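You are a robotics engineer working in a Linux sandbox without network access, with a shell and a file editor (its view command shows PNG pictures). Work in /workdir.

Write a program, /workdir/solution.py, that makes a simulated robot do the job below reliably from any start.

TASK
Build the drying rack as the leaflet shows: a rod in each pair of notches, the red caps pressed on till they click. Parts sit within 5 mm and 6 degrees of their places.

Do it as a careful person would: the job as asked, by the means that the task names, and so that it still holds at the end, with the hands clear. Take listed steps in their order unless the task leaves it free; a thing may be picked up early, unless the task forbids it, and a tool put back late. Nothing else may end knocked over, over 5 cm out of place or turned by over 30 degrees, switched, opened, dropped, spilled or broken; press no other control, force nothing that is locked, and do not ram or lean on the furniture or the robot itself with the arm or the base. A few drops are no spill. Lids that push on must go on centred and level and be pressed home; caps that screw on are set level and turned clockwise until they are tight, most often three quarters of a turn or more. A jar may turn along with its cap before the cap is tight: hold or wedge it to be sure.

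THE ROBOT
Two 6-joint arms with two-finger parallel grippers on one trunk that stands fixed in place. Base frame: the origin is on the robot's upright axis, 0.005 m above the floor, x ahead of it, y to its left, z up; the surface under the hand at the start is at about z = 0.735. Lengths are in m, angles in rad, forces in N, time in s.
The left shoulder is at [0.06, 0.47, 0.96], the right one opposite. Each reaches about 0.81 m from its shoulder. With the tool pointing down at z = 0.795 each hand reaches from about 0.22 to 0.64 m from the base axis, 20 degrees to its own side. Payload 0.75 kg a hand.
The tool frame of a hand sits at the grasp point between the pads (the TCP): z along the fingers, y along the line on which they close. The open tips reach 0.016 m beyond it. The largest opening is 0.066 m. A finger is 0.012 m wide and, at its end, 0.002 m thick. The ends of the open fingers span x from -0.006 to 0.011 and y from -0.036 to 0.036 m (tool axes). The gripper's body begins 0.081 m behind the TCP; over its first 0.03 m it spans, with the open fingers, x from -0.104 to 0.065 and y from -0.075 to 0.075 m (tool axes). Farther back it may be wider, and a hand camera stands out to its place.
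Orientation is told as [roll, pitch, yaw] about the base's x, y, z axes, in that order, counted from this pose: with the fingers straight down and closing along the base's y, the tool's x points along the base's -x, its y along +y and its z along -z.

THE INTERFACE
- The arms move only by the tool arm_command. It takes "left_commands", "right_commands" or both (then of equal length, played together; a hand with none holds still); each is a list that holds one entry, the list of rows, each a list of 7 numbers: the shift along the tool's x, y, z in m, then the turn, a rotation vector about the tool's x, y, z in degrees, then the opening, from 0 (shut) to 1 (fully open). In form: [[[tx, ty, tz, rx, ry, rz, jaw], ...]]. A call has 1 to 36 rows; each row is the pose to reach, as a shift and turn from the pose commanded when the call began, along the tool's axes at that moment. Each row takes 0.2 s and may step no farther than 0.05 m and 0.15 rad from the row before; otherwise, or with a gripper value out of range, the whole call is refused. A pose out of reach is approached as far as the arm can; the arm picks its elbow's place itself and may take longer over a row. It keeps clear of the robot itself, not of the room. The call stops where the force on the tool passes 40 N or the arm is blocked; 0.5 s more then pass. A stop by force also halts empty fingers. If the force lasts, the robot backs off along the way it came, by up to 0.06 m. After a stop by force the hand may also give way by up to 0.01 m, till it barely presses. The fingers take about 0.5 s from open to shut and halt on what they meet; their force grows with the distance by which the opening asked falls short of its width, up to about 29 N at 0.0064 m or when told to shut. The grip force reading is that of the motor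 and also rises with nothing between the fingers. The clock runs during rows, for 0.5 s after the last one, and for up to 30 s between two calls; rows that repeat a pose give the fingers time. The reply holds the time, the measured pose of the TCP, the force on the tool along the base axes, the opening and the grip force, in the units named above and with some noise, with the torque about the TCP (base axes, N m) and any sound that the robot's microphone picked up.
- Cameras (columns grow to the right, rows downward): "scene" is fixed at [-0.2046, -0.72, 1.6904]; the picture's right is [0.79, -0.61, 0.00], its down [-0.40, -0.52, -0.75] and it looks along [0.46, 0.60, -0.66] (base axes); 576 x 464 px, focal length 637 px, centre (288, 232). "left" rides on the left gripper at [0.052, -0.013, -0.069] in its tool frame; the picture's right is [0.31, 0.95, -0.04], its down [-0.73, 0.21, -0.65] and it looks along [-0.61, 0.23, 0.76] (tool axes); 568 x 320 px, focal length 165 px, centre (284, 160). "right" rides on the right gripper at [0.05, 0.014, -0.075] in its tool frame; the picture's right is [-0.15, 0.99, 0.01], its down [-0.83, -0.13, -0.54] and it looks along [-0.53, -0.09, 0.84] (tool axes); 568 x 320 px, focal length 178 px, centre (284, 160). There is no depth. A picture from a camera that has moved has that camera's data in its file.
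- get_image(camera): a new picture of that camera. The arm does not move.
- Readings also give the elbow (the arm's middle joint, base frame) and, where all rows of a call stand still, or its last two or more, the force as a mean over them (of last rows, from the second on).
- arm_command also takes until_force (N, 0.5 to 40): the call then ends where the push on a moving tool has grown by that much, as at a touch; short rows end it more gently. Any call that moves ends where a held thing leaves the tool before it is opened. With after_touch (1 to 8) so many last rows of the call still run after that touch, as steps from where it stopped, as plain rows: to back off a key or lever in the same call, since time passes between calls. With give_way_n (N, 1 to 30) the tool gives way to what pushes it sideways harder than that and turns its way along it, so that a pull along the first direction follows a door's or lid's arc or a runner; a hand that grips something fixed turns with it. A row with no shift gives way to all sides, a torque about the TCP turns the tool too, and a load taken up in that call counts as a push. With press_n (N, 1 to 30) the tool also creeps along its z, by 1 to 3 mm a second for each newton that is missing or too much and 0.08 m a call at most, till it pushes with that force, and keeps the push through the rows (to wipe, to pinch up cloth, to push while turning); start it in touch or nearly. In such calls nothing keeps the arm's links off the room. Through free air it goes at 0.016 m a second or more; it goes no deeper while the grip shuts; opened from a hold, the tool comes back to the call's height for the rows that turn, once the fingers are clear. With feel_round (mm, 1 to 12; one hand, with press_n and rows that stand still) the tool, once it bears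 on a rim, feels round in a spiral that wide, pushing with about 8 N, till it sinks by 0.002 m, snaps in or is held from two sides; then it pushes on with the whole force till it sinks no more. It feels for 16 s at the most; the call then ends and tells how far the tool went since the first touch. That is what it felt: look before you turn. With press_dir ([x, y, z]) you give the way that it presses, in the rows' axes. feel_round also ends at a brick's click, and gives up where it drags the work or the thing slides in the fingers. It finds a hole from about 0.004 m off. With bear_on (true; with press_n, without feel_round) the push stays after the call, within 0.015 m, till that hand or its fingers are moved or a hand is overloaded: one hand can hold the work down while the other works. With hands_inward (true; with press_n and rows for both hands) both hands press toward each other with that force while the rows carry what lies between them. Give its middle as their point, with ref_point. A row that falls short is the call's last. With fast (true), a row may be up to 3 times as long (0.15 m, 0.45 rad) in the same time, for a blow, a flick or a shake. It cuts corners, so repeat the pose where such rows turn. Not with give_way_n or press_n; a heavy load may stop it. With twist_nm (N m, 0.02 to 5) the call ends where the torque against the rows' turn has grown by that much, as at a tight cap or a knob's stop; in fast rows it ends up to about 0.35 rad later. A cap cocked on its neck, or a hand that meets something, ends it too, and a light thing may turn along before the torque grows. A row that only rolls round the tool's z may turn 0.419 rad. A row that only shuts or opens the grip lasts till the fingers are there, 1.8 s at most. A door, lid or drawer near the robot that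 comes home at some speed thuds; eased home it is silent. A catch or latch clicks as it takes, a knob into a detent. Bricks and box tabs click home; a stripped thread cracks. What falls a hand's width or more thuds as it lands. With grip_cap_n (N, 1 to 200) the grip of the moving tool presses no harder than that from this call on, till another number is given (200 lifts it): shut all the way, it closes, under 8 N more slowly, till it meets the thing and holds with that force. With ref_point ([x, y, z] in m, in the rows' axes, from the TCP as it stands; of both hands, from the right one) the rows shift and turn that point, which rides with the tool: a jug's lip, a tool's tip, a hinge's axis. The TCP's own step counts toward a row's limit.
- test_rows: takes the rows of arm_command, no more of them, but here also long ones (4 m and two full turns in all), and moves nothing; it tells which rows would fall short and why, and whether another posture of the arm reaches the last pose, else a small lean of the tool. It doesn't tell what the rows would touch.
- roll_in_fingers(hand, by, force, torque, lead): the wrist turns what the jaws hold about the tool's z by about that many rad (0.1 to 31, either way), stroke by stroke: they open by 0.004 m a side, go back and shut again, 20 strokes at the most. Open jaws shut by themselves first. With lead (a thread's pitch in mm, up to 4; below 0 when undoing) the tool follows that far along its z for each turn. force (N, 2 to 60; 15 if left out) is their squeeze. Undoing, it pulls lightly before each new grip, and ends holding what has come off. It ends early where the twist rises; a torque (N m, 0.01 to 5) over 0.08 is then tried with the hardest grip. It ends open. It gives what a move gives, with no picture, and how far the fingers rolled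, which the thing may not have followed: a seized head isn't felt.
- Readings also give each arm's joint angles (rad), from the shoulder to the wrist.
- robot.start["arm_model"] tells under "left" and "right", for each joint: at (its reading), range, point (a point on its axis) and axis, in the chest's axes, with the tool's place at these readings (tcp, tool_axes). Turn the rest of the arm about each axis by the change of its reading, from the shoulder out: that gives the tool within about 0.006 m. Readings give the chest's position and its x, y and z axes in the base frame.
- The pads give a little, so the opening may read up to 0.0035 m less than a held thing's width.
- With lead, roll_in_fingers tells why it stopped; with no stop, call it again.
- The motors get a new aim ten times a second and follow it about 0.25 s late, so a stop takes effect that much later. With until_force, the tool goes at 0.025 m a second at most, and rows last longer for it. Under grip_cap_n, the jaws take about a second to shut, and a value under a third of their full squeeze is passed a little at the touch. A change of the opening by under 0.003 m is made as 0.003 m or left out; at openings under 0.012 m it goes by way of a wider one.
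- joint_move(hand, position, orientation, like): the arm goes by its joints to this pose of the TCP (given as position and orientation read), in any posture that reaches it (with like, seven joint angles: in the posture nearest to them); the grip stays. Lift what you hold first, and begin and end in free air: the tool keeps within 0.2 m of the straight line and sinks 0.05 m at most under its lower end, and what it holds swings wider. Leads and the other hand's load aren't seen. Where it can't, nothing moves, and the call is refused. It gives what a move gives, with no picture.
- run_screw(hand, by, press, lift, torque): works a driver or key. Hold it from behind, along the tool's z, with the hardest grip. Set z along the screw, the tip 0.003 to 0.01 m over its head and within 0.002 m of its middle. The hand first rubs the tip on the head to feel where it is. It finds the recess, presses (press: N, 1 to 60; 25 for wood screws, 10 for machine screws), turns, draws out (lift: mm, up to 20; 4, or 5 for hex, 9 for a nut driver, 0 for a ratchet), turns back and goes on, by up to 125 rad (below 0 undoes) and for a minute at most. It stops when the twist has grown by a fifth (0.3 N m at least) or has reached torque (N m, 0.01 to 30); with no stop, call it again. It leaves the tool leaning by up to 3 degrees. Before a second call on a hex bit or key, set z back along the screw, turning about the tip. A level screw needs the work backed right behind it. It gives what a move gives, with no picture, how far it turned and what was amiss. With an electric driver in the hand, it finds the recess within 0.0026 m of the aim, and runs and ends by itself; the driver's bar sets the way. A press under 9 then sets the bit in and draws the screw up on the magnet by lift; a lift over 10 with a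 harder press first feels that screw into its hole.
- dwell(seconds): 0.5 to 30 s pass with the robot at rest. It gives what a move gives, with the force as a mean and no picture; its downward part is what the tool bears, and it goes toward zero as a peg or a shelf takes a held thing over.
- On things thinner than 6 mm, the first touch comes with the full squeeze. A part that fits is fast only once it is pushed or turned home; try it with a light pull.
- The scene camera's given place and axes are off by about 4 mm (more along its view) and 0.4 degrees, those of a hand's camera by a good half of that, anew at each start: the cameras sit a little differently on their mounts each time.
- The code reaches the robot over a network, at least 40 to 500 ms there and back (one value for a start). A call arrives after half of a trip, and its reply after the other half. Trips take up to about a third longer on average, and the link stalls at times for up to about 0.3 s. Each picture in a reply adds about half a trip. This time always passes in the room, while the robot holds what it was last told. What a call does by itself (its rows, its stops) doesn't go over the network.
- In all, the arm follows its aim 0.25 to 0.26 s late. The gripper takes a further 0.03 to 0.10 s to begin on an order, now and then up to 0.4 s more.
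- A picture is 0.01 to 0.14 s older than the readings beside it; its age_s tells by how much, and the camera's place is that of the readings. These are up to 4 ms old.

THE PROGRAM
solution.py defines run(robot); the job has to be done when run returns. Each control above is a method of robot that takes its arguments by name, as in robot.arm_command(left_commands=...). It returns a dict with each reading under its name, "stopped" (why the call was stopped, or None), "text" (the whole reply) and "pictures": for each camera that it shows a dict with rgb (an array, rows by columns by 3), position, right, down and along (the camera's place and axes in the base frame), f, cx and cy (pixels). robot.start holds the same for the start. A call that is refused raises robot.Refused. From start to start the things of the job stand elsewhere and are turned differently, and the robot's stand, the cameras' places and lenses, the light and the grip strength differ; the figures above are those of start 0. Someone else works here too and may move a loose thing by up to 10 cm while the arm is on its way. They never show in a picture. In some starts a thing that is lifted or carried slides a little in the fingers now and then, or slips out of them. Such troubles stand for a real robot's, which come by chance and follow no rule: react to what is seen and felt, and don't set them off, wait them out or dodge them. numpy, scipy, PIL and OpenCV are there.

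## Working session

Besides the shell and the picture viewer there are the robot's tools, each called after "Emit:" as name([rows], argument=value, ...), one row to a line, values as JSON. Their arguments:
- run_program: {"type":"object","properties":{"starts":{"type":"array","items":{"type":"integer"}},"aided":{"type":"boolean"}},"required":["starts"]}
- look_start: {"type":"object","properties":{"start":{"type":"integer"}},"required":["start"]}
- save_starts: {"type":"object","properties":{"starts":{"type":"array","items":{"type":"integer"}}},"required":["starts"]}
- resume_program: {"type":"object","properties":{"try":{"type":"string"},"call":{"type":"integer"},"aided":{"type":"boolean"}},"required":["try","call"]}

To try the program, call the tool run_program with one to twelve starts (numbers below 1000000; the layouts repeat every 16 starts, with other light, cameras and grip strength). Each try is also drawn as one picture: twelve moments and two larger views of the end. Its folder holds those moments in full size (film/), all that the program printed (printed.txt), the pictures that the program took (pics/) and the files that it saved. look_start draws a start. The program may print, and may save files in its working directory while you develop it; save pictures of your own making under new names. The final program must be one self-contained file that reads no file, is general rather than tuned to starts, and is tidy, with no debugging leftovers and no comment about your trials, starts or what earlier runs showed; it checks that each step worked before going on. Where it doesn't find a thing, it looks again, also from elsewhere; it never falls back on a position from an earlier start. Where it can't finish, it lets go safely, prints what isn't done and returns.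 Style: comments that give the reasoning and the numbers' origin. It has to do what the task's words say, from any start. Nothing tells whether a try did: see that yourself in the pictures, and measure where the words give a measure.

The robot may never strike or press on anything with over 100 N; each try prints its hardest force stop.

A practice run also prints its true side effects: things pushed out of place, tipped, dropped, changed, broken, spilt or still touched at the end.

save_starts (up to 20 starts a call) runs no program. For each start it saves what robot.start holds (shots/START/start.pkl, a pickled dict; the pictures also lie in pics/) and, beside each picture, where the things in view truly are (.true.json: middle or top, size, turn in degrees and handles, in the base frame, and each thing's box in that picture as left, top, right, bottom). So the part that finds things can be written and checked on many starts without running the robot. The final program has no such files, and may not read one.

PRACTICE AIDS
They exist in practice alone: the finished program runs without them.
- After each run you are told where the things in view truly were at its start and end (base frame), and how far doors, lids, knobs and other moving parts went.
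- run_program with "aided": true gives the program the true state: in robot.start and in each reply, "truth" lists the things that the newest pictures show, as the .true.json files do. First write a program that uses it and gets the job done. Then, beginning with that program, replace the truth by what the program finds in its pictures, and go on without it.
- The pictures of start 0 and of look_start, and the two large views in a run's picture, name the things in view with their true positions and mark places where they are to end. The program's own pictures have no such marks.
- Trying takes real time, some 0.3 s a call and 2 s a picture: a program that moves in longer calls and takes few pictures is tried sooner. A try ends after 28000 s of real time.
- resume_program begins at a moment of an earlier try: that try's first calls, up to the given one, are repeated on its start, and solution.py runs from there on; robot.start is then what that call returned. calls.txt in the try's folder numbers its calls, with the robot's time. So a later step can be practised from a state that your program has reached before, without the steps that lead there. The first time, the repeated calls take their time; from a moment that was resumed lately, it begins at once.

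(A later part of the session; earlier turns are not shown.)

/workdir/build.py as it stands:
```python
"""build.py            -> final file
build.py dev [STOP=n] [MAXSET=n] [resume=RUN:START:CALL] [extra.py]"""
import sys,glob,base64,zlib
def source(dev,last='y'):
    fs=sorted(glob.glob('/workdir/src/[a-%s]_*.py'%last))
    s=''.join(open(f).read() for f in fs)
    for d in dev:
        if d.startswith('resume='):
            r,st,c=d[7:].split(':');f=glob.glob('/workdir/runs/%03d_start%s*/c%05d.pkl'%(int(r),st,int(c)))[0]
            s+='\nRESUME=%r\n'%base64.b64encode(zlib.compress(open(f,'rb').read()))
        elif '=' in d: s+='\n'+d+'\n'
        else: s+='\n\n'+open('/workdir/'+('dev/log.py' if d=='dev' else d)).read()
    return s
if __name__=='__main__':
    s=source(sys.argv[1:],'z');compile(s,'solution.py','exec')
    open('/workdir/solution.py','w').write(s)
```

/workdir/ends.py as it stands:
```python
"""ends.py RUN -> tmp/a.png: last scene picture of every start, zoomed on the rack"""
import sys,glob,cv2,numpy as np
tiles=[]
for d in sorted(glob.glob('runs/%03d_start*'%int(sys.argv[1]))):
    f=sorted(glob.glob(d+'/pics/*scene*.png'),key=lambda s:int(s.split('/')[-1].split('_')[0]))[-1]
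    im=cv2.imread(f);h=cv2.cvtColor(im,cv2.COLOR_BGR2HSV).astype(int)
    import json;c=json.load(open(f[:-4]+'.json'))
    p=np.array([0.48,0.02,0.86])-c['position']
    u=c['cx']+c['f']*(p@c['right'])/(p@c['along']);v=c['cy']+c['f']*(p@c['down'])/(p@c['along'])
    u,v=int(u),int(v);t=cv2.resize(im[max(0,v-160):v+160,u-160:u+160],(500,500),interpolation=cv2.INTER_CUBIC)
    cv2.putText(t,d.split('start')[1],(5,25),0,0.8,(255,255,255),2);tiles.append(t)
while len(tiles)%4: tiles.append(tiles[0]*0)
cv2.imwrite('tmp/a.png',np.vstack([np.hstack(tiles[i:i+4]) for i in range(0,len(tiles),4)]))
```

Emit:
run_program(starts=[202,207,208,209])

```text
start 202: the program ran to its end; ended at 2043 s after 1394 calls; force stops 0; side effects: none; picture: runs/036_start202/film.png
truly, at the start (base frame, m): drying rack base middle [0.526, 0.051, 0.753], turned -66.0 degrees; wooden rack post middle [0.699, -0.232, 0.751], turned -161.0 degrees; wooden rack post middle [0.664, -0.244, 0.751], turned -161.0 degrees; wooden rack post middle [0.628, -0.256, 0.751], turned -161.0 degrees; wooden rack post middle [0.593, -0.269, 0.751], turned -161.0 degrees; teal notched rail middle [0.514, -0.293, 0.747], turned -161.0 degrees; teal notched rail middle [0.433, -0.333, 0.747], turned 21.0 degrees; wooden drying rod middle [0.396, 0.453, 0.75], turned 103.0 degrees; wooden drying rod middle [0.404, 0.422, 0.75], turned -77.0 degrees; wooden drying rod middle [0.411, 0.391, 0.75], turned -77.0 degrees; wooden drying rod middle [0.418, 0.36, 0.75], turned -77.0 degrees; yellow notched rail middle [0.476, -0.307, 0.747], turned 19.0 degrees; yellow notched rail middle [0.558, -0.288, 0.747], turned -162.0 degrees; wooden drying rod middle [0.426, 0.329, 0.75], turned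 -77.0 degrees; wooden drying rod middle [0.433, 0.299, 0.75], turned -77.0 degrees; wooden drying rod middle [0.44, 0.268, 0.75], turned -77.0 degrees
truly, at the end (base frame, m): drying rack base middle [0.526, 0.051, 0.753], turned -66.0 degrees; wooden rack post middle [0.402, 0.13, 0.845], turned 45.0 degrees; wooden rack post middle [0.503, -0.095, 0.845], turned 63.0 degrees; wooden rack post middle [0.651, -0.029, 0.845], turned 53.0 degrees; teal notched rail middle [0.476, 0.163, 0.848], turned 114.0 degrees; teal notched rail middle [0.577, -0.062, 0.848], turned -66.0 degrees; wooden drying rod middle [0.576, 0.073, 0.857], turned -156.0 degrees; wooden drying rod middle [0.543, 0.057, 0.857], turned 24.0 degrees; wooden drying rod middle [0.511, 0.043, 0.857], turned -156.0 degrees; wooden drying rod middle [0.479, 0.028, 0.857], turned 24.0 degrees; yellow notched rail middle [0.576, -0.062, 0.927], turned 114.0 degrees; yellow notched rail middle [0.476, 0.163, 0.927], turned 114.0 degrees; wooden drying rod middle [0.575, 0.073, 0.936], turned -156.0 degrees; wooden drying rod middle [0.542, 0.06, 0.936], turned -156.0 degrees; wooden drying rod middle [0.51, 0.043, 0.936], turned -156.0 degrees; wooden drying rod middle [0.476, 0.031, 0.936], turned 24.0 degrees
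Setback: something is in the way of the right hand
Setback: the teal rail doesn't go in
The rack is built, and all caps have clicked.
done 20
calls 1394 t 2040.8 wall 3028 cpu 301 pics 426 MB 599

start 207: the program ran to its end; ended at 1830 s after 1237 calls; force stops 0; side effects: none; picture: runs/036_start207/film.png
truly, at the start (base frame, m): drying rack base middle [0.504, -0.119, 0.755], turned -110.0 degrees; wooden rack post middle [0.619, -0.394, 0.752], turned -166.0 degrees; wooden rack post middle [0.583, -0.403, 0.752], turned 14.0 degrees; wooden rack post middle [0.548, -0.411, 0.752], turned 14.0 degrees; wooden rack post middle [0.513, -0.42, 0.752], turned 14.0 degrees; teal notched rail middle [0.475, -0.426, 0.749], turned -166.0 degrees; teal notched rail middle [0.355, -0.474, 0.749], turned 14.0 degrees; wooden drying rod middle [0.548, 0.319, 0.751], turned -82.0 degrees; wooden drying rod middle [0.553, 0.289, 0.751], turned -82.0 degrees; wooden drying rod middle [0.557, 0.259, 0.751], turned -82.0 degrees; wooden drying rod middle [0.561, 0.229, 0.751], turned -82.0 degrees; yellow notched rail middle [0.399, -0.445, 0.749], turned 14.0 degrees; yellow notched rail middle [0.437, -0.435, 0.749], turned -166.0 degrees; wooden drying rod middle [0.565, 0.199, 0.751], turned -82.0 degrees; wooden drying rod middle [0.57, 0.169, 0.751], turned -82.0 degrees; wooden drying rod middle [0.574, 0.139, 0.751], turned -82.0 degrees
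truly, at the end (base frame, m): drying rack base middle [0.504, -0.119, 0.755], turned -110.0 degrees; wooden rack post middle [0.39, -0.203, 0.842], turned 116.0 degrees; wooden rack post middle [0.472, 0.019, 0.842], turned 26.0 degrees; wooden rack post middle [0.618, -0.035, 0.842], turned 73.0 degrees; teal notched rail middle [0.464, -0.23, 0.845], turned 70.0 degrees; teal notched rail middle [0.545, -0.009, 0.845], turned 70.0 degrees; wooden drying rod middle [0.552, -0.138, 0.854], turned 160.0 degrees; wooden drying rod middle [0.52, -0.126, 0.854], turned 160.0 degrees; wooden drying rod middle [0.488, -0.113, 0.854], turned 160.0 degrees; wooden drying rod middle [0.456, -0.102, 0.854], turned 160.0 degrees; yellow notched rail middle [0.545, -0.008, 0.921], turned 70.0 degrees; yellow notched rail middle [0.464, -0.23, 0.921], turned 70.0 degrees; wooden drying rod middle [0.552, -0.137, 0.93], turned 160.0 degrees; wooden drying rod middle [0.52, -0.125, 0.93], turned 160.0 degrees; wooden drying rod middle [0.489, -0.114, 0.93], turned -20.0 degrees; wooden drying rod middle [0.457, -0.101, 0.93], turned -20.0 degrees
The rack is built, and all caps have clicked.
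done 20
calls 1237 t 1828.9 wall 2670 cpu 279 pics 366 MB 605

start 208: the program ran to its end; ended at 1764 s after 1299 calls; force stops 0; side effects: none; picture: runs/036_start208/film.png
truly, at the start (base frame, m): drying rack base middle [0.42, 0.141, 0.756], turned -74.0 degrees; wooden rack post middle [0.628, -0.138, 0.754], turned -168.0 degrees; wooden rack post middle [0.593, -0.145, 0.754], turned -168.0 degrees; wooden rack post middle [0.558, -0.152, 0.754], turned -168.0 degrees; wooden rack post middle [0.523, -0.159, 0.754], turned -168.0 degrees; teal notched rail middle [0.483, -0.165, 0.75], turned -168.0 degrees; teal notched rail middle [0.406, -0.186, 0.75], turned -169.0 degrees; wooden drying rod middle [0.306, 0.532, 0.753], turned 105.0 degrees; wooden drying rod middle [0.314, 0.503, 0.753], turned -75.0 degrees; wooden drying rod middle [0.321, 0.474, 0.753], turned -75.0 degrees; wooden drying rod middle [0.329, 0.445, 0.753], turned -75.0 degrees; yellow notched rail middle [0.37, -0.188, 0.75], turned -168.0 degrees; yellow notched rail middle [0.445, -0.172, 0.75], turned -168.0 degrees; wooden drying rod middle [0.337, 0.416, 0.753], turned -75.0 degrees; wooden drying rod middle [0.345, 0.387, 0.753], turned -75.0 degrees; wooden drying rod middle [0.352, 0.358, 0.753], turned -75.0 degrees
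truly, at the end (base frame, m): drying rack base middle [0.42, 0.141, 0.756], turned -74.0 degrees; wooden rack post middle [0.313, 0.232, 0.843], turned 26.0 degrees; wooden rack post middle [0.378, 0.006, 0.843], turned 103.0 degrees; wooden rack post middle [0.461, 0.275, 0.843], turned -179.0 degrees; wooden rack post middle [0.526, 0.049, 0.843], turned 69.0 degrees; teal notched rail middle [0.388, 0.253, 0.846], turned 106.0 degrees; teal notched rail middle [0.453, 0.028, 0.846], turned 106.0 degrees; wooden drying rod middle [0.469, 0.155, 0.854], turned 16.0 degrees; wooden drying rod middle [0.436, 0.146, 0.854], turned -164.0 degrees; wooden drying rod middle [0.404, 0.135, 0.854], turned -164.0 degrees; wooden drying rod middle [0.372, 0.127, 0.854], turned -164.0 degrees; yellow notched rail middle [0.452, 0.028, 0.921], turned 106.0 degrees; yellow notched rail middle [0.387, 0.254, 0.921], turned 106.0 degrees; wooden drying rod middle [0.469, 0.155, 0.929], turned -164.0 degrees; wooden drying rod middle [0.435, 0.146, 0.929], turned -164.0 degrees; wooden drying rod middle [0.404, 0.137, 0.929], turned 16.0 degrees
Setback: the cap isn't where it was seen
The rack is built, and all caps have clicked.
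done 20
calls 1299 t 1763.0 wall 2719 cpu 310 pics 389 MB 566

start 209: the program ran to its end; ended at 2025 s after 1300 calls; force stops 0; side effects: none; picture: runs/036_start209/film.png
truly, at the start (base frame, m): drying rack base middle [0.519, 0.03, 0.761], turned -104.0 degrees; wooden rack post middle [0.581, -0.275, 0.759], turned -176.0 degrees; wooden rack post middle [0.544, -0.278, 0.759], turned -176.0 degrees; wooden rack post middle [0.507, -0.281, 0.759], turned -176.0 degrees; wooden rack post middle [0.468, -0.268, 0.759], turned 4.0 degrees; teal notched rail middle [0.389, -0.277, 0.755], turned -174.0 degrees; teal notched rail middle [0.348, -0.29, 0.755], turned -178.0 degrees; wooden drying rod middle [0.418, 0.445, 0.758], turned 95.0 degrees; wooden drying rod middle [0.421, 0.414, 0.758], turned -85.0 degrees; wooden drying rod middle [0.423, 0.383, 0.758], turned -85.0 degrees; wooden drying rod middle [0.426, 0.351, 0.758], turned -85.0 degrees; yellow notched rail middle [0.428, -0.284, 0.755], turned 4.0 degrees; yellow notched rail middle [0.301, -0.306, 0.755], turned 3.0 degrees; wooden drying rod middle [0.428, 0.32, 0.758], turned -85.0 degrees; wooden drying rod middle [0.431, 0.289, 0.758], turned -85.0 degrees; wooden drying rod middle [0.433, 0.257, 0.758], turned -85.0 degrees
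truly, at the end (base frame, m): drying rack base middle [0.519, 0.03, 0.761], turned -104.0 degrees; wooden rack post middle [0.412, -0.069, 0.852], turned 96.0 degrees; wooden rack post middle [0.471, 0.169, 0.852], turned 61.0 degrees; teal notched rail middle [0.49, -0.088, 0.855], turned 76.0 degrees; teal notched rail middle [0.55, 0.149, 0.855], turned -104.0 degrees; wooden drying rod middle [0.571, 0.016, 0.864], turned 166.0 degrees; wooden drying rod middle [0.537, 0.027, 0.864], turned -14.0 degrees; wooden drying rod middle [0.503, 0.034, 0.864], turned 166.0 degrees; wooden drying rod middle [0.468, 0.042, 0.864], turned 166.0 degrees; yellow notched rail middle [0.489, -0.089, 0.933], turned -104.0 degrees; yellow notched rail middle [0.55, 0.149, 0.933], turned -104.0 degrees; wooden drying rod middle [0.571, 0.018, 0.942], turned 166.0 degrees; wooden drying rod middle [0.537, 0.026, 0.942], turned 166.0 degrees; wooden drying rod middle [0.503, 0.034, 0.942], turned -14.0 degrees; wooden drying rod middle [0.469, 0.044, 0.942], turned 166.0 degrees; red post cap middle [0.412, -0.069, 0.947], turned -1.0 degrees
The rack is built, and all caps have clicked.
done 20
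calls 1300 t 2023.4 wall 2957 cpu 294 pics 383 MB 557
```

```bash
cd /workdir && grep -n "SETBACK" runs/036_start*/log.txt; c=$(grep "doesn't go in" runs/036_start202/log.txt | cut -c2-5); ./lg 36 202 $((c-95)) $((c+2)) "step|travel" | cut -c1-150 | head -70; python ends.py 36
```

```text
runs/036_start202/log.txt:370:[ 289   476] SETBACK in step something is in the way of the right hand
runs/036_start202/log.txt:547:[ 455   678] SETBACK in fit the teal rail doesn't go in
runs/036_start208/log.txt:962:[ 841  1136] SETBACK in inspect the cap isn't where it was seen
367 see v115 left  base0 .77/744(.1,0) post17 .63/163(.5,.2) post18 .62/136(.2,.2) teal2 .64/597(.9,.3)
368 see v116 right  base0 .91/833(.4,.2) post17 .36/194(.1,.2) post18 .81/353(.5,.2) teal2 .54/505(.7,.2)
368 measured teal2 h [78.8 78.2] aside 1.9 turn .7 sd [.9 .6 .5 .6 .4 .4]
372 see v117 left  base0 .77/744(.1,0) post17 .54/165(.4,.1) post18 .57/144(.1,.1) teal2 .67/623(.3,.1)
373 see v118 right  base0 .92/811(.4,.1) post17 .18/215(.3,.1) post18 .87/377(.2,.1) teal2 .54/511(.1,0)
376 see v119 left  post17 .30/136(1.2,.2) post18 .49/155(1.4,.4) teal2 .67/633(.8,.3)
376 measured teal2 h [83.4 83.6] aside .5 turn .4 sd [.9 .5 .5 .4 .3 .3]
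383 see v120 left  post17 .37/108(.4,0) post18 .71/133(.8,.1) teal2 .66/647(.2,.2)
384 see v121 right  base0 .93/822(.2,.1) post17 .37/174(.5,.1) post18 .84/365(.7,.2) teal2 .55/510(.1,.1)
384 measured teal2 h [78.5 78.1] aside 1.1 turn .7 sd [1.3 1.1 .7 .5 .7 .4]
389 see v122 left  post17 .20/138(.2,0) post18 .54/158(.2,.1) teal2 .65/619(.5,.6)
390 see v123 right  base0 .92/745(.1,0) post17 .24/229(.2,0) post18 .88/367(.2,.1) teal2 .50/507(.5,.1)
392 see v124 left  post17 .26/184(.6,.1) post18 .49/272(.7,.2) teal2 .65/658(.3,.1)
394 see v125 left  post17 .50/228(2.0,1.1) post18 .54/184(1.5,.1) teal2 .64/898(1.4,.1)
396 see v126 left  post17 .58/328(.7,.1) post18 .46/241(.4,.1) teal2 .70/838(.5,.1)
396 measured teal2 h [86.4 86.4] aside 3.6 turn .6 sd [.7 .7 .4 .2 .4 .3]
405 see v127 left  post17 .64/299(.2,.3) post18 .58/183(.3,.1) teal2 .69/857(.3,.6)
406 see v128 right  base0 .88/994(.4,.1) post17 .55/174(.7,1.2) post18 .86/316(.4,.1) teal2 .52/508(.2,.1)
406 measured teal2 h [78.6 73.8] aside 1.8 turn 2.1 sd [.3 .5 .4 .3 .7 .3]
410 see v129 left  post17 .55/324(.2,.1) post18 .49/234(.1,.1) teal2 .70/839(.2,.2)
411 see v130 right  base0 .90/750(.2,.1) post17 .51/160(.4,.1) post18 .83/360(.1,.1) teal2 .51/508(.3,0)
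411 measured teal2 h [84.8 85.3] aside .4 turn .3 sd [.3 .5 .3 .3 .6 .3]
421 see v131 left  post17 .62/298(.3,.1) post18 .68/178(.8,.3) teal2 .64/865(1.4,1.5)
422 see v132 right  base0 .88/883(.5,.1) post17 .64/183(.7,.2) post18 .87/291(.4,.4) teal2 .46/495(.7,.1)
422 measured teal2 h [78.3 70.0] aside 3.2 turn 3.4 sd [.3 .6 .4 .4 .7 .3]
426 see v133 left  post17 .53/324(.3,0) post18 .18/232(.1,0) teal2 .67/830(.6,.5)
427 see v134 right  base0 .88/755(.4,.2) post17 .67/150(.6,.3) post18 .84/368(.6,.2) teal2 .47/504(1.0,.1)
429 see v135 left  post17 .58/234(.9,.2) post18 .55/251(1.1,.2) teal2 .61/479(1.2,.6)
429 measured teal2 h [86.8 85.5] aside 2.0 turn .8 sd [.3 .5 .3 .4 .4 .3]
439 see v136 left  post17 .49/233(.2,0) post18 .72/228(.3,.1) teal2 .57/477(.5,.5)
440 see v137 right  base0 .88/660(.4,.2) post17 .69/177(.3,.3) post18 .87/356(.7,.2) teal2 .60/512(.3,.2)
440 measured teal2 h [78.9 79.2] aside 2.4 turn .9 sd [.3 .5 .4 .7 .5 .4]
444 see v138 left  post17 .53/241(.1,0) post18 .54/256(.1,0) teal2 .60/480(.2,.2)
445 see v139 right  base0 .93/815(0,0) post17 .48/167(.2,.1) post18 .85/373(.3,.1) teal2 .56/521(.3,.2)
445 measured teal2 h [85.2 85.1] aside 2.1 turn .2 sd [.3 .5 .3 .6 .4 .3]
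453 see v140 left  post17 .62/233(.1,.1) post18 .73/222(.5,.2) teal2 .55/460(.5,.2)
454 see v141 right  base0 .91/875(.3,0) post17 .71/179(.7,.2) post18 .84/360(.4,.1) teal2 .59/507(.4,.2)
454 measured teal2 h [78.3 78.4] aside 2.7 turn .9 sd [.3 .6 .3 .7 .5 .4]
455 SETBACK in fit the teal rail doesn't go in
455 STOCK
```

View /workdir/tmp/a.png

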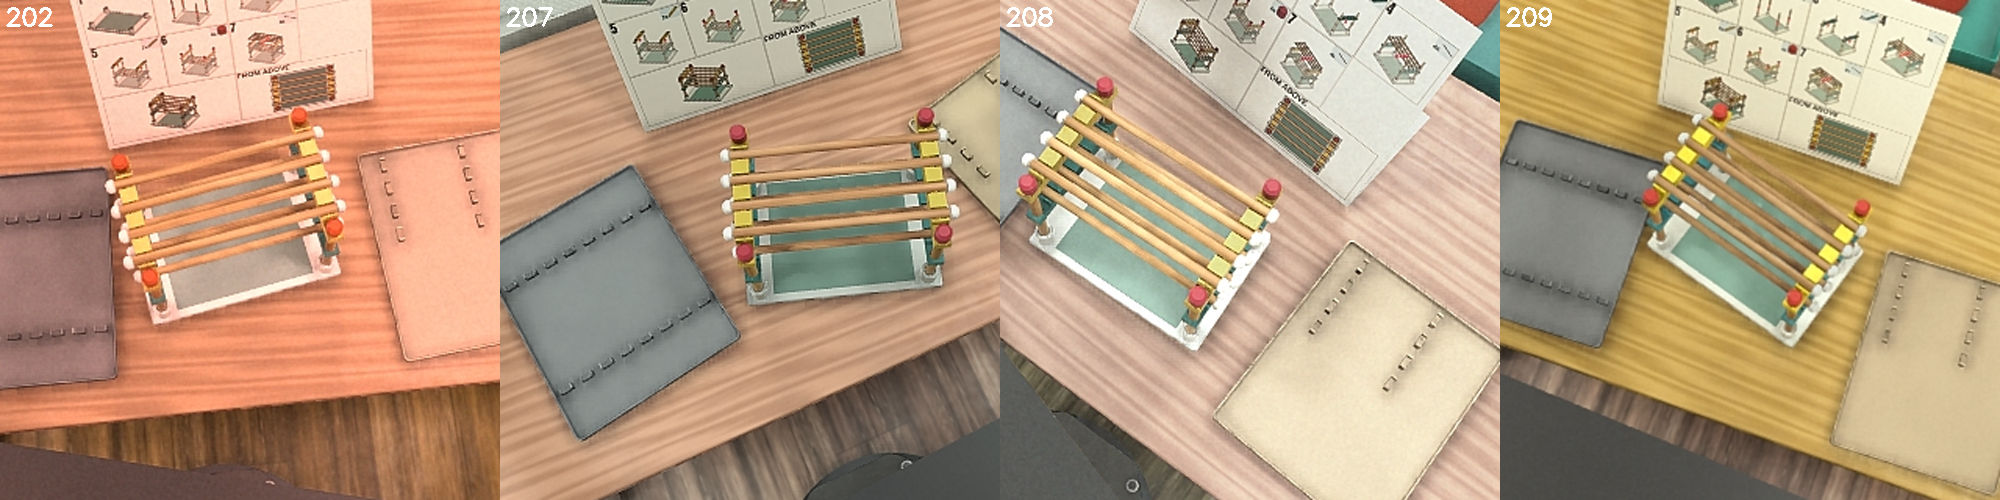

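```bash
cd /workdir && python build.py && awk 'length>120' solution.py | wc -l && cp solution.py tmp/final_037.py && grep -n -i "start [0-9]\|trial run\|debug\|TODO\|open(\|pickle" solution.py; wc -l solution.py
```

```text
0
2291 solution.py
```

Emit:
run_program(starts=[210,211,212,213,214,215,216,217])

```text
start 210: the program ran to its end; ended at 1965 s after 1260 calls; force stops 0; side effects: none; picture: runs/037_start210/film.png
truly, at the start (base frame, m): drying rack base middle [0.399, 0.166, 0.763], turned -66.0 degrees; wooden rack post middle [0.596, -0.067, 0.761], turned -164.0 degrees; wooden rack post middle [0.562, -0.077, 0.761], turned -164.0 degrees; wooden rack post middle [0.527, -0.086, 0.761], turned -164.0 degrees; wooden rack post middle [0.493, -0.096, 0.761], turned -164.0 degrees; teal notched rail middle [0.416, -0.114, 0.757], turned 16.0 degrees; teal notched rail middle [0.342, -0.135, 0.757], turned 16.0 degrees; wooden drying rod middle [0.28, 0.594, 0.76], turned -79.0 degrees; wooden drying rod middle [0.285, 0.565, 0.76], turned -79.0 degrees; wooden drying rod middle [0.291, 0.535, 0.76], turned -79.0 degrees; wooden drying rod middle [0.297, 0.505, 0.76], turned -79.0 degrees; yellow notched rail middle [0.379, -0.125, 0.757], turned 16.0 degrees; yellow notched rail middle [0.453, -0.104, 0.757], turned 16.0 degrees; wooden drying rod middle [0.303, 0.476, 0.76], turned -79.0 degrees; wooden drying rod middle [0.309, 0.446, 0.76], turned -79.0 degrees; wooden drying rod middle [0.315, 0.417, 0.76], turned -79.0 degrees
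truly, at the end (base frame, m): drying rack base middle [0.399, 0.166, 0.763], turned -66.0 degrees; wooden rack post middle [0.281, 0.243, 0.85], turned 48.0 degrees; wooden rack post middle [0.376, 0.027, 0.85], turned 81.0 degrees; wooden rack post middle [0.423, 0.305, 0.85], turned 34.0 degrees; wooden rack post middle [0.517, 0.089, 0.85], turned 68.0 degrees; teal notched rail middle [0.352, 0.274, 0.853], turned -66.0 degrees; teal notched rail middle [0.447, 0.058, 0.853], turned -67.0 degrees; wooden drying rod middle [0.446, 0.186, 0.937], turned -156.0 degrees; wooden drying rod middle [0.353, 0.146, 0.862], turned -156.0 degrees; wooden drying rod middle [0.415, 0.173, 0.862], turned -156.0 degrees; wooden drying rod middle [0.446, 0.187, 0.862], turned -156.0 degrees; yellow notched rail middle [0.446, 0.058, 0.928], turned -66.0 degrees; yellow notched rail middle [0.352, 0.274, 0.928], turned -66.0 degrees; wooden drying rod middle [0.384, 0.159, 0.862], turned -156.0 degrees; wooden drying rod middle [0.414, 0.173, 0.937], turned -157.0 degrees; wooden drying rod middle [0.385, 0.159, 0.937], turned -156.0 degrees
The rack is built, and all caps have clicked.

start 211: the program ran to its end; ended at 1759 s after 1239 calls; force stops 0; side effects: none; picture: runs/037_start211/film.png
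truly, at the start (base frame, m): drying rack base middle [0.481, -0.098, 0.772], turned -97.0 degrees; wooden rack post middle [0.631, -0.426, 0.769], turned 174.0 degrees; wooden rack post middle [0.591, -0.422, 0.769], turned 174.0 degrees; wooden rack post middle [0.551, -0.417, 0.769], turned 174.0 degrees; wooden rack post middle [0.511, -0.413, 0.769], turned 174.0 degrees; teal notched rail middle [0.467, -0.405, 0.765], turned 174.0 degrees; teal notched rail middle [0.424, -0.4, 0.765], turned -6.0 degrees; wooden drying rod middle [0.536, 0.343, 0.768], turned 86.0 degrees; wooden drying rod middle [0.534, 0.309, 0.768], turned -94.0 degrees; wooden drying rod middle [0.532, 0.275, 0.768], turned -94.0 degrees; wooden drying rod middle [0.529, 0.241, 0.768], turned -94.0 degrees; yellow notched rail middle [0.337, -0.403, 0.765], turned 178.0 degrees; yellow notched rail middle [0.38, -0.404, 0.765], turned -4.0 degrees; wooden drying rod middle [0.527, 0.208, 0.768], turned -94.0 degrees; wooden drying rod middle [0.525, 0.174, 0.768], turned -94.0 degrees; wooden drying rod middle [0.522, 0.14, 0.768], turned -94.0 degrees
truly, at the end (base frame, m): drying rack base middle [0.541, -0.097, 0.772], turned -97.0 degrees; wooden rack post middle [0.439, -0.217, 0.87], turned -39.0 degrees; wooden rack post middle [0.472, 0.045, 0.87], turned 77.0 degrees; wooden rack post middle [0.644, 0.023, 0.87], turned 24.0 degrees; teal notched rail middle [0.525, -0.228, 0.873], turned -97.0 degrees; teal notched rail middle [0.559, 0.034, 0.873], turned -97.0 degrees; wooden drying rod middle [0.599, -0.104, 0.882], turned 173.0 degrees; wooden drying rod middle [0.561, -0.099, 0.882], turned 173.0 degrees; wooden drying rod middle [0.523, -0.095, 0.882], turned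 173.0 degrees; wooden drying rod middle [0.485, -0.089, 0.882], turned 173.0 degrees; yellow notched rail middle [0.559, 0.035, 0.958], turned 83.0 degrees; yellow notched rail middle [0.525, -0.228, 0.958], turned -97.0 degrees; wooden drying rod middle [0.599, -0.104, 0.967], turned -7.0 degrees; wooden drying rod middle [0.561, -0.099, 0.967], turned 173.0 degrees; wooden drying rod middle [0.523, -0.095, 0.967], turned -8.0 degrees; wooden drying rod middle [0.485, -0.091, 0.967], turned 173.0 degrees
Setback: the base was moved meanwhile
The rack is built, and all caps have clicked.

start 212: the program ran to its end; ended at 1948 s after 1251 calls; force stops 0; side effects: none; picture: runs/037_start212/film.png
truly, at the start (base frame, m): drying rack base middle [0.518, -0.002, 0.76], turned -105.0 degrees; wooden rack post middle [0.607, -0.307, 0.758], turned 171.0 degrees; wooden rack post middle [0.57, -0.301, 0.758], turned 171.0 degrees; wooden rack post middle [0.533, -0.296, 0.758], turned 171.0 degrees; wooden rack post middle [0.496, -0.29, 0.758], turned 171.0 degrees; teal notched rail middle [0.415, -0.274, 0.754], turned 171.0 degrees; teal notched rail middle [0.336, -0.262, 0.754], turned -9.0 degrees; wooden drying rod middle [0.615, 0.435, 0.757], turned 78.0 degrees; wooden drying rod middle [0.608, 0.404, 0.757], turned -102.0 degrees; wooden drying rod middle [0.601, 0.374, 0.757], turned -102.0 degrees; wooden drying rod middle [0.595, 0.343, 0.757], turned -102.0 degrees; yellow notched rail middle [0.455, -0.28, 0.754], turned 171.0 degrees; yellow notched rail middle [0.375, -0.268, 0.754], turned 174.0 degrees; wooden drying rod middle [0.588, 0.312, 0.757], turned -102.0 degrees; wooden drying rod middle [0.581, 0.281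, 0.757], turned -102.0 degrees; wooden drying rod middle [0.574, 0.251, 0.757], turned -102.0 degrees
truly, at the end (base frame, m): drying rack base middle [0.518, -0.002, 0.76], turned -105.0 degrees; wooden rack post middle [0.41, -0.1, 0.851], turned 109.0 degrees; wooden rack post middle [0.472, 0.137, 0.851], turned 61.0 degrees; wooden rack post middle [0.566, -0.141, 0.851], turned 67.0 degrees; wooden rack post middle [0.627, 0.097, 0.851], turned -172.0 degrees; teal notched rail middle [0.487, -0.121, 0.854], turned -105.0 degrees; teal notched rail middle [0.549, 0.117, 0.854], turned 75.0 degrees; wooden drying rod middle [0.536, -0.007, 0.941], turned -15.0 degrees; wooden drying rod middle [0.466, 0.01, 0.863], turned 165.0 degrees; wooden drying rod middle [0.535, -0.007, 0.863], turned 166.0 degrees; wooden drying rod middle [0.57, -0.016, 0.863], turned 166.0 degrees; yellow notched rail middle [0.488, -0.121, 0.932], turned 75.0 degrees; yellow notched rail middle [0.55, 0.117, 0.932], turned -105.0 degrees; wooden drying rod middle [0.501, 0.001, 0.863], turned -14.0 degrees; wooden drying rod middle [0.57, -0.015, 0.941], turned 165.0 degrees; wooden drying rod middle [0.502, 0.003, 0.941], turned -14.0 degrees
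Setback: the rod isn't where it was seen
The rack is built, and all caps have clicked.

start 213: the program ran to its end; ended at 2311 s after 1259 calls; force stops 0; side effects: none; picture: runs/037_start213/film.png
truly, at the start (base frame, m): drying rack base middle [0.567, -0.063, 0.768], turned -94.0 degrees; wooden rack post middle [0.619, -0.406, 0.766], turned 163.0 degrees; wooden rack post middle [0.575, -0.397, 0.765], turned 172.0 degrees; wooden rack post middle [0.537, -0.392, 0.765], turned 172.0 degrees; wooden rack post middle [0.499, -0.387, 0.765], turned 172.0 degrees; teal notched rail middle [0.335, -0.362, 0.761], turned 172.0 degrees; teal notched rail middle [0.376, -0.367, 0.761], turned 172.0 degrees; wooden drying rod middle [0.551, 0.377, 0.764], turned 83.0 degrees; wooden drying rod middle [0.547, 0.345, 0.764], turned -97.0 degrees; wooden drying rod middle [0.543, 0.313, 0.764], turned -97.0 degrees; wooden drying rod middle [0.539, 0.282, 0.764], turned -97.0 degrees; yellow notched rail middle [0.457, -0.378, 0.761], turned 172.0 degrees; yellow notched rail middle [0.417, -0.373, 0.761], turned -11.0 degrees; wooden drying rod middle [0.535, 0.25, 0.764], turned -97.0 degrees; wooden drying rod middle [0.531, 0.218, 0.764], turned -97.0 degrees; wooden drying rod middle [0.527, 0.186, 0.764], turned -97.0 degrees
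truly, at the end (base frame, m): drying rack base middle [0.567, -0.063, 0.768], turned -94.0 degrees; wooden rack post middle [0.476, -0.183, 0.861], turned 90.0 degrees; wooden rack post middle [0.494, 0.067, 0.861], turned 10.0 degrees; wooden rack post middle [0.641, -0.195, 0.861], turned 68.0 degrees; wooden rack post middle [0.658, 0.056, 0.861], turned 98.0 degrees; teal notched rail middle [0.576, 0.062, 0.864], turned 86.0 degrees; teal notched rail middle [0.559, -0.189, 0.864], turned 86.0 degrees; wooden drying rod middle [0.622, -0.066, 0.873], turned 176.0 degrees; wooden drying rod middle [0.585, -0.064, 0.873], turned 176.0 degrees; wooden drying rod middle [0.549, -0.062, 0.873], turned 176.0 degrees; wooden drying rod middle [0.514, -0.059, 0.873], turned 176.0 degrees; yellow notched rail middle [0.559, -0.189, 0.945], turned 86.0 degrees; yellow notched rail middle [0.576, 0.062, 0.945], turned 86.0 degrees; wooden drying rod middle [0.622, -0.068, 0.954], turned 176.0 degrees; wooden drying rod middle [0.586, -0.065, 0.954], turned 176.0 degrees; wooden drying rod middle [0.55, -0.061, 0.954], turned -4.0 degrees
The rack is built, and all caps have clicked.

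start 214: the program ran to its end; ended at 1568 s after 1017 calls; force stops 0; side effects: none; picture: runs/037_start214/film.png
truly, at the start (base frame, m): drying rack base middle [0.505, -0.047, 0.769], turned -105.0 degrees; wooden rack post middle [0.568, -0.392, 0.766], turned 166.0 degrees; wooden rack post middle [0.533, -0.383, 0.766], turned 166.0 degrees; wooden rack post middle [0.498, -0.374, 0.766], turned 166.0 degrees; wooden rack post middle [0.464, -0.365, 0.766], turned 166.0 degrees; teal notched rail middle [0.426, -0.352, 0.762], turned 166.0 degrees; teal notched rail middle [0.356, -0.333, 0.762], turned 166.0 degrees; wooden drying rod middle [0.576, 0.363, 0.765], turned 82.0 degrees; wooden drying rod middle [0.572, 0.333, 0.765], turned -98.0 degrees; wooden drying rod middle [0.567, 0.303, 0.765], turned -98.0 degrees; wooden drying rod middle [0.563, 0.273, 0.765], turned -98.0 degrees; yellow notched rail middle [0.314, -0.323, 0.762], turned 169.0 degrees; yellow notched rail middle [0.388, -0.343, 0.762], turned 166.0 degrees; wooden drying rod middle [0.558, 0.244, 0.765], turned -98.0 degrees; wooden drying rod middle [0.554, 0.214, 0.765], turned -98.0 degrees; wooden drying rod middle [0.55, 0.184, 0.765], turned -98.0 degrees
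truly, at the end (base frame, m): drying rack base middle [0.505, -0.047, 0.769], turned -105.0 degrees; wooden rack post middle [0.401, -0.141, 0.855], turned 95.0 degrees; wooden rack post middle [0.461, 0.086, 0.855], turned 60.0 degrees; wooden rack post middle [0.55, -0.18, 0.855], turned 81.0 degrees; wooden rack post middle [0.61, 0.047, 0.855], turned 54.0 degrees; teal notched rail middle [0.476, -0.16, 0.858], turned 76.0 degrees; teal notched rail middle [0.535, 0.066, 0.858], turned 75.0 degrees; wooden drying rod middle [0.555, -0.06, 0.867], turned -15.0 degrees; wooden drying rod middle [0.521, -0.051, 0.867], turned 165.0 degrees; wooden drying rod middle [0.489, -0.044, 0.867], turned 165.0 degrees; wooden drying rod middle [0.456, -0.035, 0.867], turned 165.0 degrees; yellow notched rail middle [0.535, 0.067, 0.933], turned 76.0 degrees; yellow notched rail middle [0.476, -0.16, 0.933], turned -105.0 degrees; wooden drying rod middle [0.558, 0.244, 0.765], turned -98.0 degrees; wooden drying rod middle [0.554, 0.214, 0.765], turned -98.0 degrees; wooden drying rod middle [0.55, 0.184, 0.765], turned -98.0 degrees
Setback: the yellow rail isn't where it was seen
Setback: the right arm stopped: stopped in row 16 (right hand): the held thing left the tool; the commanded pose is now the measured one
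Setback: no way to bring the cap to its place
Setback: no way to bring the cap to its place
Setback: no way to bring the cap to its place
Setback: no way to bring the cap to its place
Setback: no way to bring the cap to its place
Setback: no way to bring the cap to its place
Setback: no way to bring the cap to its place
Setback: no way to bring the cap to its place
Setback: no way to bring the cap to its place
Setback: no way to bring the cap to its place
Setback: no way to bring the cap to its place
Setback: no way to bring the cap to its place
Not done: 1 of the 4 caps.
Not done: 4 of the 8 rods.

start 215: the program ran to its end; ended at 1831 s after 1137 calls; force stops 0; side effects: none; picture: runs/037_start215/film.png
truly, at the start (base frame, m): drying rack base middle [0.478, -0.004, 0.755], turned -69.0 degrees; wooden rack post middle [0.698, -0.283, 0.752], turned 2.0 degrees; wooden rack post middle [0.662, -0.285, 0.752], turned 2.0 degrees; wooden rack post middle [0.626, -0.286, 0.752], turned 2.0 degrees; wooden rack post middle [0.59, -0.287, 0.752], turned 2.0 degrees; teal notched rail middle [0.432, -0.288, 0.748], turned -179.0 degrees; teal notched rail middle [0.472, -0.287, 0.748], turned -178.0 degrees; wooden drying rod middle [0.393, 0.407, 0.751], turned 102.0 degrees; wooden drying rod middle [0.4, 0.377, 0.751], turned -78.0 degrees; wooden drying rod middle [0.406, 0.347, 0.751], turned -78.0 degrees; wooden drying rod middle [0.413, 0.317, 0.751], turned -78.0 degrees; yellow notched rail middle [0.55, -0.294, 0.748], turned 179.0 degrees; yellow notched rail middle [0.511, -0.286, 0.748], turned -178.0 degrees; wooden drying rod middle [0.42, 0.287, 0.751], turned -78.0 degrees; wooden drying rod middle [0.426, 0.258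, 0.751], turned -78.0 degrees; wooden drying rod middle [0.433, 0.228, 0.751], turned -78.0 degrees
truly, at the end (base frame, m): drying rack base middle [0.478, -0.004, 0.755], turned -69.0 degrees; wooden rack post middle [0.363, 0.08, 0.843], turned 107.0 degrees; wooden rack post middle [0.446, -0.143, 0.843], turned 103.0 degrees; wooden rack post middle [0.509, 0.135, 0.843], turned 84.0 degrees; wooden rack post middle [0.593, -0.089, 0.843], turned 64.0 degrees; teal notched rail middle [0.52, -0.116, 0.846], turned 111.0 degrees; teal notched rail middle [0.436, 0.107, 0.846], turned 110.0 degrees; wooden drying rod middle [0.527, 0.014, 0.854], turned -159.0 degrees; wooden drying rod middle [0.494, 0.002, 0.854], turned -160.0 degrees; wooden drying rod middle [0.462, -0.01, 0.854], turned 20.0 degrees; wooden drying rod middle [0.43, -0.023, 0.854], turned -159.0 degrees; yellow notched rail middle [0.436, 0.108, 0.922], turned 111.0 degrees; yellow notched rail middle [0.519, -0.116, 0.922], turned -69.0 degrees; wooden drying rod middle [0.525, 0.015, 0.931], turned -160.0 degrees; wooden drying rod middle [0.494, 0.002, 0.931], turned -160.0 degrees; wooden drying rod middle [0.462, -0.01, 0.931], turned -160.0 degrees
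The rack is built, and all caps have clicked.

start 216: the program ran to its end; ended at 2280 s after 1328 calls; force stops 0; side effects: none; picture: runs/037_start216/film.png
truly, at the start (base frame, m): drying rack base middle [0.561, -0.143, 0.764], turned -122.0 degrees; wooden rack post middle [0.591, -0.473, 0.762], turned 165.0 degrees; wooden rack post middle [0.556, -0.464, 0.762], turned 165.0 degrees; wooden rack post middle [0.521, -0.455, 0.762], turned 165.0 degrees; wooden rack post middle [0.485, -0.446, 0.762], turned 165.0 degrees; teal notched rail middle [0.323, -0.404, 0.758], turned -16.0 degrees; teal notched rail middle [0.37, -0.413, 0.758], turned 165.0 degrees; wooden drying rod middle [0.591, 0.287, 0.761], turned 82.0 degrees; wooden drying rod middle [0.587, 0.257, 0.761], turned -98.0 degrees; wooden drying rod middle [0.583, 0.226, 0.761], turned -98.0 degrees; wooden drying rod middle [0.578, 0.196, 0.761], turned -98.0 degrees; yellow notched rail middle [0.447, -0.433, 0.758], turned -15.0 degrees; yellow notched rail middle [0.409, -0.423, 0.758], turned 165.0 degrees; wooden drying rod middle [0.574, 0.165, 0.761], turned -98.0 degrees; wooden drying rod middle [0.57, 0.135, 0.761], turned -98.0 degrees; wooden drying rod middle [0.566, 0.105, 0.761], turned -98.0 degrees
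truly, at the end (base frame, m): drying rack base middle [0.561, -0.143, 0.764], turned -122.0 degrees; wooden rack post middle [0.432, -0.204, 0.853], turned -40.0 degrees; wooden rack post middle [0.557, 0.0, 0.853], turned 13.0 degrees; wooden rack post middle [0.691, -0.083, 0.853], turned 7.0 degrees; teal notched rail middle [0.624, -0.041, 0.856], turned -122.0 degrees; teal notched rail middle [0.499, -0.245, 0.856], turned -121.0 degrees; wooden drying rod middle [0.606, -0.171, 0.865], turned 149.0 degrees; wooden drying rod middle [0.576, -0.153, 0.865], turned -31.0 degrees; wooden drying rod middle [0.547, -0.134, 0.865], turned 149.0 degrees; wooden drying rod middle [0.518, -0.116, 0.865], turned 149.0 degrees; yellow notched rail middle [0.5, -0.245, 0.933], turned -121.0 degrees; yellow notched rail middle [0.625, -0.042, 0.933], turned 59.0 degrees; wooden drying rod middle [0.607, -0.169, 0.941], turned -31.0 degrees; wooden drying rod middle [0.576, -0.153, 0.941], turned -32.0 degrees; wooden drying rod middle [0.548, -0.134, 0.941], turned -32.0 degrees; wooden drying rod middle [0.519, -0.114, 0.941], turned -31.0 degrees
Setback: the cap isn't where it was seen
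Setback: a cap had to be searched for
The rack is built, and all caps have clicked.

start 217: the program ran to its end; ended at 2206 s after 1177 calls; force stops 0; side effects: none; picture: runs/037_start217/film.png
truly, at the start (base frame, m): drying rack base middle [0.49, 0.055, 0.755], turned -79.0 degrees; wooden rack post middle [0.632, -0.288, 0.752], turned 164.0 degrees; wooden rack post middle [0.597, -0.278, 0.752], turned 164.0 degrees; wooden rack post middle [0.562, -0.269, 0.752], turned 164.0 degrees; wooden rack post middle [0.526, -0.259, 0.752], turned 164.0 degrees; teal notched rail middle [0.45, -0.235, 0.748], turned -16.0 degrees; teal notched rail middle [0.412, -0.224, 0.748], turned 164.0 degrees; wooden drying rod middle [0.468, 0.459, 0.751], turned 91.0 degrees; wooden drying rod middle [0.468, 0.429, 0.751], turned -89.0 degrees; wooden drying rod middle [0.469, 0.398, 0.751], turned -89.0 degrees; wooden drying rod middle [0.469, 0.367, 0.751], turned -89.0 degrees; yellow notched rail middle [0.488, -0.245, 0.748], turned -16.0 degrees; yellow notched rail middle [0.38, -0.205, 0.748], turned 163.0 degrees; wooden drying rod middle [0.47, 0.337, 0.751], turned -89.0 degrees; wooden drying rod middle [0.47, 0.306, 0.751], turned -89.0 degrees; wooden drying rod middle [0.471, 0.275, 0.751], turned -89.0 degrees
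truly, at the end (base frame, m): drying rack base middle [0.49, 0.055, 0.755], turned -79.0 degrees; wooden rack post middle [0.39, 0.158, 0.843], turned 29.0 degrees; wooden rack post middle [0.436, -0.077, 0.843], turned -26.0 degrees; wooden rack post middle [0.59, -0.047, 0.843], turned 66.0 degrees; teal notched rail middle [0.468, 0.173, 0.846], turned -79.0 degrees; teal notched rail middle [0.514, -0.062, 0.846], turned 101.0 degrees; wooden drying rod middle [0.542, 0.065, 0.855], turned 11.0 degrees; wooden drying rod middle [0.508, 0.058, 0.855], turned -169.0 degrees; wooden drying rod middle [0.474, 0.051, 0.855], turned -169.0 degrees; wooden drying rod middle [0.44, 0.046, 0.855], turned -169.0 degrees; yellow notched rail middle [0.468, 0.173, 0.923], turned -79.0 degrees; yellow notched rail middle [0.513, -0.062, 0.923], turned 101.0 degrees; wooden drying rod middle [0.542, 0.065, 0.931], turned -169.0 degrees; wooden drying rod middle [0.508, 0.059, 0.931], turned -169.0 degrees; wooden drying rod middle [0.474, 0.051, 0.931], turned 11.0 degrees; wooden drying rod middle [0.44, 0.045, 0.931], turned 11.0 degrees
Setback: the cap isn't where it was seen
The rack is built, and all caps have clicked.
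```

```bash
cd /workdir && python ends.py 37 && cat runs/037_start214/printed.txt | cut -c1-220 | head -80; ls runs/037_start214; ls runs/037_start214/pics | tail -12
```

```text
Setback: the yellow rail isn't where it was seen
Setback: the right arm stopped: stopped in row 16 (right hand): the held thing left the tool; the commanded pose is now the measured one
Setback: no way to bring the cap to its place
Setback: no way to bring the cap to its place
Setback: no way to bring the cap to its place
Setback: no way to bring the cap to its place
Setback: no way to bring the cap to its place
Setback: no way to bring the cap to its place
Setback: no way to bring the cap to its place
Setback: no way to bring the cap to its place
Setback: no way to bring the cap to its place
Setback: no way to bring the cap to its place
Setback: no way to bring the cap to its place
Setback: no way to bring the cap to its place
Not done: 1 of the 4 caps.
Not done: 4 of the 8 rods.
calls.txt
film
film.png
pics
printed.txt
solution.py
985_right.json
985_right.png
988_right.json
988_right.png
990_right.json
990_right.png
992_scene.json
992_scene.png
995_right.json
995_right.png
998_right.json
998_right.png
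```

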